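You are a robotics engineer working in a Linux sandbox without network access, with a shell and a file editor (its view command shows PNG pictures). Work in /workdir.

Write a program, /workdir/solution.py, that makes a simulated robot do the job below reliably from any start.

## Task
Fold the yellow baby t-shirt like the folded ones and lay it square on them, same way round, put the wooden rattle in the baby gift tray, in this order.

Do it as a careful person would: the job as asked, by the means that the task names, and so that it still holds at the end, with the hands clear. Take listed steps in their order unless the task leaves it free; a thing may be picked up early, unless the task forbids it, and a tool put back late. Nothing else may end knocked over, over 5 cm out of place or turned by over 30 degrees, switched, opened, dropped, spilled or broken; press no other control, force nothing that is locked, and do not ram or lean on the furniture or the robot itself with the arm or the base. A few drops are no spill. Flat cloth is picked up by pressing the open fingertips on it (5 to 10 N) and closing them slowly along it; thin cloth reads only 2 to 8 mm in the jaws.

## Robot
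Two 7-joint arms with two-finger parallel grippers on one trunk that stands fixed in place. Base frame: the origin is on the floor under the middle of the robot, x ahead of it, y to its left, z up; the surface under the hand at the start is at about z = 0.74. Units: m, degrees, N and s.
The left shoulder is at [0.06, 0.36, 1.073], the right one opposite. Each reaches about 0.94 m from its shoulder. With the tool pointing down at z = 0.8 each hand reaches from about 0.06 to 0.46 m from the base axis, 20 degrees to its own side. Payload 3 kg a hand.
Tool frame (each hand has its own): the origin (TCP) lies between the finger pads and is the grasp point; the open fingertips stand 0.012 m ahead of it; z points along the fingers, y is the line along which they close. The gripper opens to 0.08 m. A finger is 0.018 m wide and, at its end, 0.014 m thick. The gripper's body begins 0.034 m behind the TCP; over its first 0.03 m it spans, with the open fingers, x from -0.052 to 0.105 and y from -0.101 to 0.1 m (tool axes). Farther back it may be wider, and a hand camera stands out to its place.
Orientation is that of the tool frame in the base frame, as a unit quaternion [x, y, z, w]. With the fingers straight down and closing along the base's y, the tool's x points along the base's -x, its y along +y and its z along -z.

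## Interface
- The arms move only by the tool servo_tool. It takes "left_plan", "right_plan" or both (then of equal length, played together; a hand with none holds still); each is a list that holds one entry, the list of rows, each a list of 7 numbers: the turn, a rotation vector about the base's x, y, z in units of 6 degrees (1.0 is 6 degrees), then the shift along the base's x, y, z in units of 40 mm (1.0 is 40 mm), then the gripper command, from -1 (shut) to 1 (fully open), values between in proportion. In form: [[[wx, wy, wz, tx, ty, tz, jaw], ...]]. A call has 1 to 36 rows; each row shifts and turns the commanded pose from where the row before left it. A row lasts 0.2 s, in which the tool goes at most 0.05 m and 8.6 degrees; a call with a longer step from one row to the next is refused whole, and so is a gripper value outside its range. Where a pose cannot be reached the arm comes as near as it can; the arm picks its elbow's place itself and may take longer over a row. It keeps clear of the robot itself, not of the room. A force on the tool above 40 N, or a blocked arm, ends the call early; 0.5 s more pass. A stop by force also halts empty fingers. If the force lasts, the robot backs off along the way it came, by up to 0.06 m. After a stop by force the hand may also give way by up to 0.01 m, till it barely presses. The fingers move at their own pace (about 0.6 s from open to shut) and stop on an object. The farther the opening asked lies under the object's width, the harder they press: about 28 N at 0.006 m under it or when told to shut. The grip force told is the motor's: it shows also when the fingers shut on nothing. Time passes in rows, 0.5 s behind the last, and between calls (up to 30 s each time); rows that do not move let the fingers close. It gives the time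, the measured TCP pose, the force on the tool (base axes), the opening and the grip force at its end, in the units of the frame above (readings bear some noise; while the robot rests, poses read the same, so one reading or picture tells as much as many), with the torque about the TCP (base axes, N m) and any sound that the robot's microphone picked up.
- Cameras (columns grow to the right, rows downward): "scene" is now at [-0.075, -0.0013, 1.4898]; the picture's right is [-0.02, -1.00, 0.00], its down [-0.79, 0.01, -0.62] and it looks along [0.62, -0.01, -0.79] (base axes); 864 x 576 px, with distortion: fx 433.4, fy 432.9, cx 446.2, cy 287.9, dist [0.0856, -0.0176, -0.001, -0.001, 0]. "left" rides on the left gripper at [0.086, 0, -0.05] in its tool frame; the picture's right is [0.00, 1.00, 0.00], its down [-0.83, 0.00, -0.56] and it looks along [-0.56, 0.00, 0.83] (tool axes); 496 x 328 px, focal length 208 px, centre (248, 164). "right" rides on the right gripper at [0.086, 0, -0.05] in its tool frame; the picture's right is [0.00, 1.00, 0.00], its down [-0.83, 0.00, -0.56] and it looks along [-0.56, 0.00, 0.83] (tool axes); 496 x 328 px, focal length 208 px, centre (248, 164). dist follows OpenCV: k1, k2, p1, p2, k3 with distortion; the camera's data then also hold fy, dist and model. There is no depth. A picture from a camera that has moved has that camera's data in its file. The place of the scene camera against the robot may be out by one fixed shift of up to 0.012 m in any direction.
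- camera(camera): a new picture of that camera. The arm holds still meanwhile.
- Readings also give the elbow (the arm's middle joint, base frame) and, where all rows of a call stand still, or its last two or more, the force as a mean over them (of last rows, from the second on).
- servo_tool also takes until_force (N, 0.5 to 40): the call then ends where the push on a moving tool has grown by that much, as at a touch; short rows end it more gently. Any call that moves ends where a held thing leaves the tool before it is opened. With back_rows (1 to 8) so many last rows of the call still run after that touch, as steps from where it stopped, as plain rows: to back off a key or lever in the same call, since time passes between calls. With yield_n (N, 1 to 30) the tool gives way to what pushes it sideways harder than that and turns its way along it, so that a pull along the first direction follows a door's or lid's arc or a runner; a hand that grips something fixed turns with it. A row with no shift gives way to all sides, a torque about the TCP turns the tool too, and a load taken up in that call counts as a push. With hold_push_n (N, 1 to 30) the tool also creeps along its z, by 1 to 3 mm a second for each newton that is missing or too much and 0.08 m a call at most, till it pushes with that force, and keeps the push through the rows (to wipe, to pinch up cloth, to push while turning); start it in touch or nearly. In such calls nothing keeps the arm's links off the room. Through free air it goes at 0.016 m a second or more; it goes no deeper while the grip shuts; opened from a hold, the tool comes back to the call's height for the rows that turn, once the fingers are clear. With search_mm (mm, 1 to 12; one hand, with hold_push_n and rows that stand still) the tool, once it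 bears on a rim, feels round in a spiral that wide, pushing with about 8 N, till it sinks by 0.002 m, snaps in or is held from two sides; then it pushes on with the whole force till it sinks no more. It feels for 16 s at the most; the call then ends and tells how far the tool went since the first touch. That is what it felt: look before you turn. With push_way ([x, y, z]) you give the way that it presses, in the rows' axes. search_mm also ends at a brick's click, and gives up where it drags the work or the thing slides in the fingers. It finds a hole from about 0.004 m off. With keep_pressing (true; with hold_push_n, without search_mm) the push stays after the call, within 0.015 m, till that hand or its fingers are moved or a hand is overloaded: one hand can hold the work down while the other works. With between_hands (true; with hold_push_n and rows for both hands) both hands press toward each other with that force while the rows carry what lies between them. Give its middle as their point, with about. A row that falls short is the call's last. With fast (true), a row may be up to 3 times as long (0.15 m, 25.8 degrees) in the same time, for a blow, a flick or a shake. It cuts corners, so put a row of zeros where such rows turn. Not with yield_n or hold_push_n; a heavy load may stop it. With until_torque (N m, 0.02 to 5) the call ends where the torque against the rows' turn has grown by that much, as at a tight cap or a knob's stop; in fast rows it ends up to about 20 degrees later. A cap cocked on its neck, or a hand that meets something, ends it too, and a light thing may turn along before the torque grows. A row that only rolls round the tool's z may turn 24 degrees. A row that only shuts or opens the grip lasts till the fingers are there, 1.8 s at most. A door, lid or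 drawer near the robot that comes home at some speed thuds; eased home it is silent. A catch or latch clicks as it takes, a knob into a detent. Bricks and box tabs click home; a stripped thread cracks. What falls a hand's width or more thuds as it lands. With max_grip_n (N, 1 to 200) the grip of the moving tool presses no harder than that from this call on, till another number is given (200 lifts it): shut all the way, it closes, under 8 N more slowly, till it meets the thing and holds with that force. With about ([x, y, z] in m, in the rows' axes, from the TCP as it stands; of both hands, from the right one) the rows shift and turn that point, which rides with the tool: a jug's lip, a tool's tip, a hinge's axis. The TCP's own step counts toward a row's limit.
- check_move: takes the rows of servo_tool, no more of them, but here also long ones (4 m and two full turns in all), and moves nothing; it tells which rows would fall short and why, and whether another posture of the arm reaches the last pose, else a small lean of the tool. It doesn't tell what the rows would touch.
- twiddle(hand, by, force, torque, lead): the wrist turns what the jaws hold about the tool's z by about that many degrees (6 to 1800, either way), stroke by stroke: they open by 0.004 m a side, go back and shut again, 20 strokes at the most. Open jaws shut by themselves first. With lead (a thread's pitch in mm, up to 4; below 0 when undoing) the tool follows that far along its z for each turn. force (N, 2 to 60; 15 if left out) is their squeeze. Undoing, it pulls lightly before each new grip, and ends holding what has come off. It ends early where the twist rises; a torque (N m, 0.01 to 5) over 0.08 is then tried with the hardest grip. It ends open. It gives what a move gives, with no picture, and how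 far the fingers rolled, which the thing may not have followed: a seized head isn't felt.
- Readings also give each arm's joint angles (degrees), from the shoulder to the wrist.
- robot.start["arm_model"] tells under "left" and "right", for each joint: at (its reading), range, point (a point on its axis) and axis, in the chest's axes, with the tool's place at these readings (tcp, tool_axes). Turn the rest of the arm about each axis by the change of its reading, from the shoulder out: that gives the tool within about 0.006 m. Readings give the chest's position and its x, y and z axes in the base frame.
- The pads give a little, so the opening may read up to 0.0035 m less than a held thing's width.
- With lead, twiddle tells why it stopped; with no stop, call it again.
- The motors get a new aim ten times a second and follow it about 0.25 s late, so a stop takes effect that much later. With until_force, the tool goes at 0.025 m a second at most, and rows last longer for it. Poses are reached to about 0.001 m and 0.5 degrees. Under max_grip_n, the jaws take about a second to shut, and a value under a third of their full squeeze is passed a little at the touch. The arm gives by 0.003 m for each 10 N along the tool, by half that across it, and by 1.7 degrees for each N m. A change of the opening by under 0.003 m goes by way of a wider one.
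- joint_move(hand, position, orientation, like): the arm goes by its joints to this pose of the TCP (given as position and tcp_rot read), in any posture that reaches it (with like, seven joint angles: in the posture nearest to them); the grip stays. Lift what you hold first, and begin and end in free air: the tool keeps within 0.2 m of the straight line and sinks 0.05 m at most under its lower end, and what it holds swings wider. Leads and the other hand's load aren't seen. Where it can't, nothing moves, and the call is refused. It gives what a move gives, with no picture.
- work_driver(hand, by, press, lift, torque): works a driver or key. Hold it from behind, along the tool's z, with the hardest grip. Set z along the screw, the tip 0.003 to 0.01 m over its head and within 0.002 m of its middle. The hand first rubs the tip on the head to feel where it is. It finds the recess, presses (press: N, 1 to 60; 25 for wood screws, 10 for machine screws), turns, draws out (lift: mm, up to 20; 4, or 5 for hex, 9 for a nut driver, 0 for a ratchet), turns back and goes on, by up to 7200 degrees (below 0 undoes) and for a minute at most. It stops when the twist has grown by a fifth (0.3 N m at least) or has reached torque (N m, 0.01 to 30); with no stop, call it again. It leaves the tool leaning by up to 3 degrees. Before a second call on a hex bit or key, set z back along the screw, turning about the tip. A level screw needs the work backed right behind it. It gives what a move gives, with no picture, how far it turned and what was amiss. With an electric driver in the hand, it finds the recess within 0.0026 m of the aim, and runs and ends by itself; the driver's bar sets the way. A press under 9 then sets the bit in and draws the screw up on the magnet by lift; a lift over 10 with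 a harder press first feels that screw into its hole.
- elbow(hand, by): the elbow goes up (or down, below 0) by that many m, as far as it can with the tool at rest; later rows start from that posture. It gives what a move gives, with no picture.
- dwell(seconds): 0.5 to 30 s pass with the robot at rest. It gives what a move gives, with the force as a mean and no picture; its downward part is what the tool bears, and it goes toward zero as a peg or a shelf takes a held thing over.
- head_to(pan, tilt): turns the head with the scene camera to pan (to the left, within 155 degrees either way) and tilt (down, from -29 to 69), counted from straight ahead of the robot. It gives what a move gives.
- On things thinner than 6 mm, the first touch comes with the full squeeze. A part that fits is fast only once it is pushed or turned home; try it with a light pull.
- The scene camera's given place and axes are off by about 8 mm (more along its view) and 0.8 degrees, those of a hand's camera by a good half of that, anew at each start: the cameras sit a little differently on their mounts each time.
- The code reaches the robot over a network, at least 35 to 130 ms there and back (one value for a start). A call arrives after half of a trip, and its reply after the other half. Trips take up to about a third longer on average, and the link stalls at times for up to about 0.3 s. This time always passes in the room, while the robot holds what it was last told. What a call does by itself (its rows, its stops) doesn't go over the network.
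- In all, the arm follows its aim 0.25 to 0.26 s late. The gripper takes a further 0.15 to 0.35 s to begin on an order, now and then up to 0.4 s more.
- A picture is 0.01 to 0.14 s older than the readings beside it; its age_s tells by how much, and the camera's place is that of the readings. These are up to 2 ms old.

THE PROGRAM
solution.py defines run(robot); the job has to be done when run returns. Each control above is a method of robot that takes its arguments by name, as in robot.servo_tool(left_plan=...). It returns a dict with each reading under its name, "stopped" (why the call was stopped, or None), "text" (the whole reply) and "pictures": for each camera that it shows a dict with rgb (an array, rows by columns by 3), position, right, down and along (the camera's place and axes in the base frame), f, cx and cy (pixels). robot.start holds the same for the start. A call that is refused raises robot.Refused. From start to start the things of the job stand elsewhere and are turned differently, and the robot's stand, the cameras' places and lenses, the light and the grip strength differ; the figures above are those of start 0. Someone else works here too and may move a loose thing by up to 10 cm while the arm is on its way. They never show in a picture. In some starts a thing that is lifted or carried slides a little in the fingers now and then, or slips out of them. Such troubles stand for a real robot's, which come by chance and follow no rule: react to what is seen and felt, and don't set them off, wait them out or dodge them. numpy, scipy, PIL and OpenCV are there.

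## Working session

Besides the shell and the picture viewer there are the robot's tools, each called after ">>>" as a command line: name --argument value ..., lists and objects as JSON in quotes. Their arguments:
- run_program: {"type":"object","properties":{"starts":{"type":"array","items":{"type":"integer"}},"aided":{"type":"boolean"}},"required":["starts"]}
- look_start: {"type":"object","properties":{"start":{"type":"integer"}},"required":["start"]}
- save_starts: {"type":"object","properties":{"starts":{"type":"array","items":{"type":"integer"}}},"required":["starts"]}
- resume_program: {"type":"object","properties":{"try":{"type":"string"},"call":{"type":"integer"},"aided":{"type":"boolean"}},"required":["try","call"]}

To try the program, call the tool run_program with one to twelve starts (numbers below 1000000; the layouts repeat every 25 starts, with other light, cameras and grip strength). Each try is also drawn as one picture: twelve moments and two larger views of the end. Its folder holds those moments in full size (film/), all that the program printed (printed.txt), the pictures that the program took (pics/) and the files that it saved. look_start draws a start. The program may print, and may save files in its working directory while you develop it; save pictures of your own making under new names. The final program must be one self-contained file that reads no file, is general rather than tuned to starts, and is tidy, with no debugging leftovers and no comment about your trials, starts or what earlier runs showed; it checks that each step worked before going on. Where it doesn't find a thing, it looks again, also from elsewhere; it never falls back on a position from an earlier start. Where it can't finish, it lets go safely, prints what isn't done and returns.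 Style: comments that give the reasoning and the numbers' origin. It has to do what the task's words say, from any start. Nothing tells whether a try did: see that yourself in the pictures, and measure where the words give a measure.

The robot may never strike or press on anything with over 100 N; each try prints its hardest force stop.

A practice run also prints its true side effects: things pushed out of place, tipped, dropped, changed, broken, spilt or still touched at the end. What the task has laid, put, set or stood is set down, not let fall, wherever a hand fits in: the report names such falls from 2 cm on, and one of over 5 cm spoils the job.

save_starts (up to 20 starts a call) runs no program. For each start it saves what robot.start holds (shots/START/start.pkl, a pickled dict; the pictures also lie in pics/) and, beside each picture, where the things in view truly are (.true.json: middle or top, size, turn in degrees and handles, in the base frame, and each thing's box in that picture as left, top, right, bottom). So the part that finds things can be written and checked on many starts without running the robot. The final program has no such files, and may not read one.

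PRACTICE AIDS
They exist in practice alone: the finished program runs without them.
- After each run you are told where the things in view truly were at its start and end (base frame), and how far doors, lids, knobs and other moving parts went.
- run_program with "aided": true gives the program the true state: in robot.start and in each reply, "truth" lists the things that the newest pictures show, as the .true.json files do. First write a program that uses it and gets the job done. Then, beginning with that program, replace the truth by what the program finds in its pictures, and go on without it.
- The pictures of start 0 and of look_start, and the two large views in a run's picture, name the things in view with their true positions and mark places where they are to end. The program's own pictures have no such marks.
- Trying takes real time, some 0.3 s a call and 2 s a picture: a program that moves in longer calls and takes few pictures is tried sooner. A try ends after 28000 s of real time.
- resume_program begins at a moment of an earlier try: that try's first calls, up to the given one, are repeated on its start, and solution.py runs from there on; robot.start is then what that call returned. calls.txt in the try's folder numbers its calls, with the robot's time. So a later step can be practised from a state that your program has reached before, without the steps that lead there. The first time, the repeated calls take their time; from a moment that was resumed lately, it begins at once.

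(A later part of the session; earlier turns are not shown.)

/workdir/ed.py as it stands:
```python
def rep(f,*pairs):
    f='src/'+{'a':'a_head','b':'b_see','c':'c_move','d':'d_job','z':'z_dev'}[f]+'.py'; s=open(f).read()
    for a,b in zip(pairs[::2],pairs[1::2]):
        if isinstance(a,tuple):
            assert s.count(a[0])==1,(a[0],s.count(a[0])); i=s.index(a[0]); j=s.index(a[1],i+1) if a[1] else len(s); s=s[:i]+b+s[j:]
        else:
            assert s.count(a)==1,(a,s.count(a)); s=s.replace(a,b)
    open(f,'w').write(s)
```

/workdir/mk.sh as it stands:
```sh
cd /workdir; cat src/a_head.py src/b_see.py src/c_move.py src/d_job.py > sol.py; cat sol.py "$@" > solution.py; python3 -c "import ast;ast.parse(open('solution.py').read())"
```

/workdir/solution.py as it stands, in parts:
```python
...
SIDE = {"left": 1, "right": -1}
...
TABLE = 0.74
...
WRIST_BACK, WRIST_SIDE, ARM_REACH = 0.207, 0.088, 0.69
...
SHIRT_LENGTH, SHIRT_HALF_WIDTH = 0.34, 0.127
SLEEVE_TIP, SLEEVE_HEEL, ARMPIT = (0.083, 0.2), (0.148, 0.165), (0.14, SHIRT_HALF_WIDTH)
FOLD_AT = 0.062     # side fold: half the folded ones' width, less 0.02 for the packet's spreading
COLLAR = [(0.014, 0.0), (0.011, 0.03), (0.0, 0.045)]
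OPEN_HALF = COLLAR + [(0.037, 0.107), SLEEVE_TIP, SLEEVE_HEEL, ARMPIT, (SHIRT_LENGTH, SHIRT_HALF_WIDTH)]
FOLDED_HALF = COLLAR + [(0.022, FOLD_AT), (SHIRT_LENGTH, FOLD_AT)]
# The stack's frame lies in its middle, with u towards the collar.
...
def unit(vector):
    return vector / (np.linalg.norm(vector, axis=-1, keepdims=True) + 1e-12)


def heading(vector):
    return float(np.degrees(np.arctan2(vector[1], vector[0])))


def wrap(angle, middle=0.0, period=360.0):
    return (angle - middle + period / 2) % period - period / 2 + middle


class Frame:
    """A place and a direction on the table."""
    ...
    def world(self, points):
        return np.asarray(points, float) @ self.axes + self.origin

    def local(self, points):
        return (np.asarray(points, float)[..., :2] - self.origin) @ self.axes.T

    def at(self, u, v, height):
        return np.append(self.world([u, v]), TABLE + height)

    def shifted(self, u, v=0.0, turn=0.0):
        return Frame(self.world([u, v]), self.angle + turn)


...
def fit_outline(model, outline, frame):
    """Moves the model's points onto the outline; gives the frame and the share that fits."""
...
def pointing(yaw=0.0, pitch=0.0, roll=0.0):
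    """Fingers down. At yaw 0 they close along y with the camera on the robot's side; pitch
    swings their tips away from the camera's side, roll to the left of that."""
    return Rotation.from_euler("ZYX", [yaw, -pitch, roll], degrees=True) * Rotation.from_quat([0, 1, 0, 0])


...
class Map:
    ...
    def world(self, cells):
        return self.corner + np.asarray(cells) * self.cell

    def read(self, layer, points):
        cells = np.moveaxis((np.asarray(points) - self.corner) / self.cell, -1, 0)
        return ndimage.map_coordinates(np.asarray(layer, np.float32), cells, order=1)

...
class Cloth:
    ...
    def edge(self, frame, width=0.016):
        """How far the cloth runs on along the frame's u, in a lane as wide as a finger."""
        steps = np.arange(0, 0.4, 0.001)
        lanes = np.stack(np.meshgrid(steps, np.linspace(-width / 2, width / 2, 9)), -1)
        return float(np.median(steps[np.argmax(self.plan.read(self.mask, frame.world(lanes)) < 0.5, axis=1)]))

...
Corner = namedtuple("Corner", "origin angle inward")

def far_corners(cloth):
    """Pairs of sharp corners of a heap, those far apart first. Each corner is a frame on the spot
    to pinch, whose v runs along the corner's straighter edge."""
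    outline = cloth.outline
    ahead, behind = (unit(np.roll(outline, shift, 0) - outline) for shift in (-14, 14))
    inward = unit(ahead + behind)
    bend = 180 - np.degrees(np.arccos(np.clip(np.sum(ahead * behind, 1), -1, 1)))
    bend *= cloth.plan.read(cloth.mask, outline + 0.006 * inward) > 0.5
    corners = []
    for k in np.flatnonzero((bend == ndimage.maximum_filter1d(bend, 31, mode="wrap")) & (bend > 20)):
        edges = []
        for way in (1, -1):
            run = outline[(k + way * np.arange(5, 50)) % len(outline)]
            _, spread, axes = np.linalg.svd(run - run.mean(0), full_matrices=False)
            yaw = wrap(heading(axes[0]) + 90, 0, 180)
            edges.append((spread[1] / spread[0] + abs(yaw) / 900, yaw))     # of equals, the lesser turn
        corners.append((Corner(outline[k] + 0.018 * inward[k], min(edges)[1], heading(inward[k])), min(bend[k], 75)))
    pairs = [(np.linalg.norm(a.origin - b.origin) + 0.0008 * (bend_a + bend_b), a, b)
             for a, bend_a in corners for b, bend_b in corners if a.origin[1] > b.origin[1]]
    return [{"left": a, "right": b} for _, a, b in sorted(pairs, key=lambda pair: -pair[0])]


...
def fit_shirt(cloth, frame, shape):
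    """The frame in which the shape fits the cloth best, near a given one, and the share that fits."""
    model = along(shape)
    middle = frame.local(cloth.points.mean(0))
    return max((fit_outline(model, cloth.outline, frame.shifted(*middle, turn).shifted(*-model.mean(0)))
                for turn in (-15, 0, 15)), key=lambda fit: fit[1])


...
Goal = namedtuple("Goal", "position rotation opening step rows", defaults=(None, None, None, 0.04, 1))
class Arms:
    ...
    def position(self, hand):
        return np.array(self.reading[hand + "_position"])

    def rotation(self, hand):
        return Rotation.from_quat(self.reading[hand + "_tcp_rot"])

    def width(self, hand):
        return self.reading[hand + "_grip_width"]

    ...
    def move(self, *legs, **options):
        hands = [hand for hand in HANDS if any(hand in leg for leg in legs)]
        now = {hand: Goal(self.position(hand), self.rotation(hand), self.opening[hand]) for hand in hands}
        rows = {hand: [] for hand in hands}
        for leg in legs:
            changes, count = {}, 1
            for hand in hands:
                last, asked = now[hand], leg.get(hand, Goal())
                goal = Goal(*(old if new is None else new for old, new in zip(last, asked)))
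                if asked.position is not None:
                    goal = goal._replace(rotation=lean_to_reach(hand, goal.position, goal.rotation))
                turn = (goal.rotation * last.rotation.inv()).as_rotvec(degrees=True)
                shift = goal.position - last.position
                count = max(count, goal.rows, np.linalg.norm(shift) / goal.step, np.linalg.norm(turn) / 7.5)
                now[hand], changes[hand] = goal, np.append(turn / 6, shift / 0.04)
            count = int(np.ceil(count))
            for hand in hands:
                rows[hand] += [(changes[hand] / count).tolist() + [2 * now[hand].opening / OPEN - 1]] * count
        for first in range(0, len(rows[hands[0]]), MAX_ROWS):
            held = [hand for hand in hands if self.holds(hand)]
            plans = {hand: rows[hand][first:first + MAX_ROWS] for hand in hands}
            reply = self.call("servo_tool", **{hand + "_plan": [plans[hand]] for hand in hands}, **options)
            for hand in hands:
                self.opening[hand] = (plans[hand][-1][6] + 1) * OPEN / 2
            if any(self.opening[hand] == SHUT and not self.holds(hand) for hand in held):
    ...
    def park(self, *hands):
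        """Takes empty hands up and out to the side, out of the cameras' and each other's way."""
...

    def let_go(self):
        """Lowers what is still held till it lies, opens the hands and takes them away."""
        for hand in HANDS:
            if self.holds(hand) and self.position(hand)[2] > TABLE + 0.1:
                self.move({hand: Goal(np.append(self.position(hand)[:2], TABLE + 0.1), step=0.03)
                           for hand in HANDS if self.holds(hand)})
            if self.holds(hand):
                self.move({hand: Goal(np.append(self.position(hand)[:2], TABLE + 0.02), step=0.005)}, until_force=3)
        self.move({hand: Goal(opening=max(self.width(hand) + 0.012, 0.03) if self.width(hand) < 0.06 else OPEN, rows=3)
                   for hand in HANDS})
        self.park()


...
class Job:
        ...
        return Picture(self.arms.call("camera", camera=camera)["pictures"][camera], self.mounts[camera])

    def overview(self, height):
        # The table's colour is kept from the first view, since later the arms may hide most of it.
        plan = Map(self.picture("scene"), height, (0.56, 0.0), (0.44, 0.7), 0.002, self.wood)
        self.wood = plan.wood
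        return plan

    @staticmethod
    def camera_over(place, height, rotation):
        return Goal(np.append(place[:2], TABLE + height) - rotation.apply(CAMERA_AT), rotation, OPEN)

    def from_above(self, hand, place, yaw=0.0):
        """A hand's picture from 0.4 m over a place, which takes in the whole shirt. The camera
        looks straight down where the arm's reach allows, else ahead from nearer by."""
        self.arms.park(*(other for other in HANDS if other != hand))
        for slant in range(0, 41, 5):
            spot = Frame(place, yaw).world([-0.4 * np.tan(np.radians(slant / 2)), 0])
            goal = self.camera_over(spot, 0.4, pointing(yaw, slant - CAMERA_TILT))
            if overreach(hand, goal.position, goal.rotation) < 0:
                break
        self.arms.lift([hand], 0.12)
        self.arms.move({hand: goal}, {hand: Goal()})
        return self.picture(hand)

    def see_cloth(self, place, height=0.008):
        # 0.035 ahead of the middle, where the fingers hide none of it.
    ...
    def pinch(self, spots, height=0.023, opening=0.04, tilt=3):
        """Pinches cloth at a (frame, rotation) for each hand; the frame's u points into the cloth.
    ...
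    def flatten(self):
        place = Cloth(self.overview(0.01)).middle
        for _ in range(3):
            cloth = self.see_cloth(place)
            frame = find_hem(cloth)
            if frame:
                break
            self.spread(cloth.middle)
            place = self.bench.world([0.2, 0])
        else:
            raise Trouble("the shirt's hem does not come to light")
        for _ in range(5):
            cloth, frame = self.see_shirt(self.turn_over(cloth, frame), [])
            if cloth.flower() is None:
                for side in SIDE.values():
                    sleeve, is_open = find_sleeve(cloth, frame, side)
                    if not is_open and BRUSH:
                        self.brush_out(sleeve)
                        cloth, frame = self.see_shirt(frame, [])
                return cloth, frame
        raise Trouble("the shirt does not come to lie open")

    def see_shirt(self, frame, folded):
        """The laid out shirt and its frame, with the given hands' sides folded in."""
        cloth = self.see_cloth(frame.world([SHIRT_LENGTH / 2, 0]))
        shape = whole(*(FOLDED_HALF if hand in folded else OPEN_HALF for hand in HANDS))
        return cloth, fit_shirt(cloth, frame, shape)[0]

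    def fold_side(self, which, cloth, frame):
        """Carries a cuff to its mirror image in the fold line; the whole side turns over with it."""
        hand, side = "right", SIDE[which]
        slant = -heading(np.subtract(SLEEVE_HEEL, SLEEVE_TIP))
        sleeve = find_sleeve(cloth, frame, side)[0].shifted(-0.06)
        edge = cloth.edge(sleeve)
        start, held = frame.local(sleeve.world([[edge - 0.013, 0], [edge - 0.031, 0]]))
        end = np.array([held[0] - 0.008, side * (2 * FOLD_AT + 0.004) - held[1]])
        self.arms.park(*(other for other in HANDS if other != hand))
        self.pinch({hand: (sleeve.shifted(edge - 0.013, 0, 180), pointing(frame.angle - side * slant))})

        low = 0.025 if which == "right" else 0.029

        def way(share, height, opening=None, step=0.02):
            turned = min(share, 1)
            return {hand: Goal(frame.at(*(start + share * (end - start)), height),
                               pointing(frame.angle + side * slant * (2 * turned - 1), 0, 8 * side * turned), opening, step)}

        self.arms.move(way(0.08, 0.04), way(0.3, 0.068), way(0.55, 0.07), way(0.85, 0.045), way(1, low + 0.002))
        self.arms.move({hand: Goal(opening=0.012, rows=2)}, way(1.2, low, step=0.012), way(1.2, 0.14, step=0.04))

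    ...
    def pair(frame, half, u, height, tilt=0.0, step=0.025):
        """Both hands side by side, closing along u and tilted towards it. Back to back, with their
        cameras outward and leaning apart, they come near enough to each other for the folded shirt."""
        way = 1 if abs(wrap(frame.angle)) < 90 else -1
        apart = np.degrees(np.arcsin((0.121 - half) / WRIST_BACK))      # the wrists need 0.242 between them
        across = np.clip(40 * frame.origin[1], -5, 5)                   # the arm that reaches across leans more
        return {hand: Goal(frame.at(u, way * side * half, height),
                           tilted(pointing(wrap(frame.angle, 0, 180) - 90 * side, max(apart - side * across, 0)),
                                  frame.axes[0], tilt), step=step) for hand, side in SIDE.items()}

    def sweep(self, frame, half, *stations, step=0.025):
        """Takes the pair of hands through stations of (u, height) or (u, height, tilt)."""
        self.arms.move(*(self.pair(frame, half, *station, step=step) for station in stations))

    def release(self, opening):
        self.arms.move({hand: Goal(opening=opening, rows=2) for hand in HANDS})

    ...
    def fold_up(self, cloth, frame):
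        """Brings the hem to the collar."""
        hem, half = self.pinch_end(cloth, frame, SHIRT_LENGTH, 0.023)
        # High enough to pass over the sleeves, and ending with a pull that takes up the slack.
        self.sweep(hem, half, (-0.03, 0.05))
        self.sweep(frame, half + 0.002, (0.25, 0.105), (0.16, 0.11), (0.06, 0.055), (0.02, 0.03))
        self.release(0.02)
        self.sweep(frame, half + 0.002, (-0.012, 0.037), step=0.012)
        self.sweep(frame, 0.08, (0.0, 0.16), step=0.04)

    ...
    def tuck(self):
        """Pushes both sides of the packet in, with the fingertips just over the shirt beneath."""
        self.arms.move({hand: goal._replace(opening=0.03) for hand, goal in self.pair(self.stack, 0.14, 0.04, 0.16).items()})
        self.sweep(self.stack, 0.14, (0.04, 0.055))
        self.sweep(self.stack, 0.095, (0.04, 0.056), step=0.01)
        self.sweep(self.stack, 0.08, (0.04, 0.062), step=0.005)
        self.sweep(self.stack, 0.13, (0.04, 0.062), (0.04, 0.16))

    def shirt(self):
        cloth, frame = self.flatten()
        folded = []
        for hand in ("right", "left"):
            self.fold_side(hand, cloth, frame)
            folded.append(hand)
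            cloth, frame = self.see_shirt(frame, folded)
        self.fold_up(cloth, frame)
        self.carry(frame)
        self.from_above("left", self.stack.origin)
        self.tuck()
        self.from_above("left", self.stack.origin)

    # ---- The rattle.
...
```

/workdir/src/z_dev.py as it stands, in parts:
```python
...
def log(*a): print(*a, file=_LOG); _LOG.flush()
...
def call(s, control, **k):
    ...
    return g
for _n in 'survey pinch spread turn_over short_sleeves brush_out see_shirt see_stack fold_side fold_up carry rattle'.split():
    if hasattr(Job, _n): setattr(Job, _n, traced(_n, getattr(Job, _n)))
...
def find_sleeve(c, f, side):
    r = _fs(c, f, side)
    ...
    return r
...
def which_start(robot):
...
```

```bash
cd /workdir && mkdir -p old/src_036 && cp src/*.py old/src_036/ && cat > p.py <<'E'
from ed import rep
rep('a', 'FOLD_AT = 0.062 ', 'FOLD_AT = 0.063 ',
 'FOLDED_HALF = COLLAR + [(0.022, FOLD_AT), (SHIRT_LENGTH, FOLD_AT)]',
 'FOLD_EDGE = FOLD_AT + 0.006     # a fold is round\nFOLDED_HALF = COLLAR + [(0.015, FOLD_EDGE), (SHIRT_LENGTH, FOLD_EDGE)]')
rep('b', ('def far_corners', '    corners = []'), '''def sharp_corners(cloth):
    """The outline's corners as (index, frame with u along the bisector into the cloth, bend)."""
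    outline = cloth.outline
    ahead, behind = (unit(np.roll(outline, shift, 0) - outline) for shift in (-14, 14))
    inward = unit(ahead + behind)
    bend = 180 - np.degrees(np.arccos(np.clip(np.sum(ahead * behind, 1), -1, 1)))
    bend *= cloth.plan.read(cloth.mask, outline + 0.006 * inward) > 0.5
    return [(k, Frame(outline[k], heading(inward[k])), bend[k])
            for k in np.flatnonzero((bend == ndimage.maximum_filter1d(bend, 31, mode="wrap")) & (bend > 20))]


def far_corners(cloth):
    """Pairs of sharp corners of a heap, those far apart first. Each corner has the spot to pinch,
    the yaw that closes the fingers along its straighter edge, and the heading into the cloth."""
    outline = cloth.outline
''', '''    for k in np.flatnonzero((bend == ndimage.maximum_filter1d(bend, 31, mode="wrap")) & (bend > 20)):
        edges''', '''    for k, tip, bend in sharp_corners(cloth):
        edges''',
 'Corner(outline[k] + 0.018 * inward[k], min(edges)[1], heading(inward[k])), min(bend[k], 75)', 'Corner(tip.world([0.018, 0]), min(edges)[1], tip.angle), min(bend, 75)',
 '''    return max((fit_outline(model, cloth.outline, frame.shifted(*middle, turn).shifted(*-model.mean(0)))
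                for turn in (-15, 0, 15)), key=lambda fit: fit[1])''',
 '''    guesses = [frame] + [frame.shifted(*middle, turn).shifted(*-model.mean(0)) for turn in (-15, 0, 15)]
    return max((fit_outline(model, cloth.outline, guess) for guess in guesses), key=lambda fit: fit[1])''')
rep('c', ('''        for hand in hands:
            if abs(self.reading[hand + "_joint angles"][2]) > 60''', '    def let_go'), '''        for hand in hands:
            self.straighten(hand)

    def straighten(self, hand):
        """Brings the elbow back on top where it has swung round, which costs reach. For free air."""
        angles = self.reading[hand + "_joint angles"]
        if abs(angles[2]) > 45 or abs(angles[4]) > 70:
            self.call("joint_move", hand=hand, position=self.position(hand).tolist(),
                      orientation=self.rotation(hand).as_quat().tolist(), like=[0, 0, 0, 125, 0, 55, 0])

''')
rep('d', '''        self.arms.move({hand: goal}, {hand: Goal()})
        return self.picture(hand)''', '''        self.arms.move({hand: goal}, {hand: Goal()})
        picture = self.picture(hand)
        self.arms.straighten(hand)
        return picture''',
 'if not is_open and BRUSH:', 'if not is_open:',
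 ('    def fold_side', '''    @staticmethod
    def pair'''), '''    def turn_in(self, frame, side, spot, held, slant, top, low):
        """Pinches the edge at a spot and carries it to its mirror image in the side's fold line.
        held is where the cloth leaves the fingers and slant the edge's, both in the open shirt."""
        hand = "right"
        start, end = frame.local(spot.origin), np.array([held[0], side * (2 * FOLD_AT + 0.004) - held[1]])
        first, last = wrap(spot.angle + 90, frame.angle, 180), frame.angle + side * slant
        self.arms.park("left")
        self.pinch({hand: (spot, pointing(first))})

        def way(share, height, step=0.02):
            return {hand: Goal(frame.at(*(start + share * (end - start)), height),
                               pointing(first + share * (last - first), 0, 8 * side * share), step=step)}

        self.arms.move(way(0.06, 0.04), way(0.28, top - 0.003), way(0.55, top), way(0.9, low + 0.022), way(1, low + 0.014))
        # Fingers that press on the layers beneath would drag the whole shirt as they slide off.
        touched = self.arms.move(way(1, low, 0.004), until_force=1.2)
        height = self.arms.position(hand)[2] - TABLE + (0.006 if touched else 0.002)
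        self.arms.move({hand: Goal(frame.at(*end, height), opening=self.arms.width(hand) + 0.01, rows=3)},
                       {hand: Goal(frame.at(end[0], end[1] - side * 0.03, height + 0.002), step=0.012)},
                       {hand: Goal(frame.at(end[0], end[1] - side * 0.03, 0.14))})

    def turn_sleeve(self, side, cloth, frame):
        sleeve = find_sleeve(cloth, frame, side)[0].shifted(-0.06)
        spot = sleeve.shifted(cloth.edge(sleeve) - 0.013, 0, 180)
        self.turn_in(frame, side, spot, frame.local(spot.world([0.018, 0])) - (0.008, 0),
                     -heading(np.subtract(SLEEVE_HEEL, SLEEVE_TIP)), TOP, 0.026 if side < 0 else 0.031)

    def turn_corner(self, side, cloth, frame):
        tips = [tip for _, tip, bend in sharp_corners(cloth) if frame.local(tip.origin)[0] > 0.2 and bend > 40]
        tip = max(tips, key=lambda tip: side * frame.local(tip.origin)[1])
        if side * frame.local(tip.origin)[1] < FOLD_EDGE + 0.02:
            return False
        self.turn_in(frame, side, tip.shifted(0.017), (SHIRT_LENGTH - 0.028, side * (SHIRT_HALF_WIDTH - 0.025)), 45, 0.055, 0.024)
        return True

    def fold_side(self, which, cloth, frame, folded):
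        side = SIDE[which]
        if HEM_FIRST:
            self.turn_corner(side, cloth, frame)
            cloth, frame = self.see_shirt(frame, folded)
        self.turn_sleeve(side, cloth, frame)
        folded.append(which)
        cloth, frame = self.see_shirt(frame, folded)
        if self.turn_corner(side, cloth, frame):
            cloth, frame = self.see_shirt(frame, folded)
        return cloth, frame

''',
 '''(0.121 - half) / WRIST_BACK))      # the wrists need 0.242 between them''', '''(0.134 - half) / WRIST_BACK))      # the wrists need 0.268 between them''',
 'max(apart - side * across, 0)', 'np.clip(apart - side * across, 0, 22)',
 '''(0.06, 0.055), (0.02, 0.03))
        self.release(0.02)
        self.sweep(frame, half + 0.002, (-0.012, 0.037), step=0.012)
        self.sweep(frame, 0.08, (0.0, 0.16), step=0.04)''', '''(0.06, 0.065), (0.03, 0.04))
        self.release(0.02)
        self.sweep(frame, half + 0.002, (0.003, 0.042), step=0.012)
        self.sweep(frame, 0.07, (0.005, 0.08), (0.06, 0.16), step=0.04)''',
 '''            self.fold_side(hand, cloth, frame)
            folded.append(hand)
            cloth, frame = self.see_shirt(frame, folded)
''', '''            cloth, frame = self.fold_side(hand, cloth, frame, folded)
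''', '''        self.tuck()
        self.from_above("left", self.stack.origin)
''', '')
rep('z', 'fold_side fold_up', 'turn_sleeve turn_corner fold_up')
E
python3 p.py && cat > x.py <<'E'

_run0 = _run
def _run(robot):
    global HEM_FIRST, TOP
    n = which_start(robot)
    HEM_FIRST = n % 3 == 0
    TOP = 0.09 if n % 3 == 1 else 0.07
    log('VARIANT', HEM_FIRST, TOP)
    _run0(robot)
E
bash mk.sh src/z_dev.py x.py && python3 -m pyflakes solution.py 2>&1 | head; grep -n "def straighten" -A8 solution.py
```

```text
python3.13: No module named pyflakes
570:    def straighten(self, hand):
571-        """Brings the elbow back on top where it has swung round, which costs reach. For free air."""
572-        angles = self.reading[hand + "_joint angles"]
573-        if abs(angles[2]) > 45 or abs(angles[4]) > 70:
574-            self.call("joint_move", hand=hand, position=self.position(hand).tolist(),
575-                      orientation=self.rotation(hand).as_quat().tolist(), like=[0, 0, 0, 125, 0, 55, 0])
576-
577-    def let_go(self):
578-        """Lowers what is still held till it lies, opens the hands and takes them away."""
```

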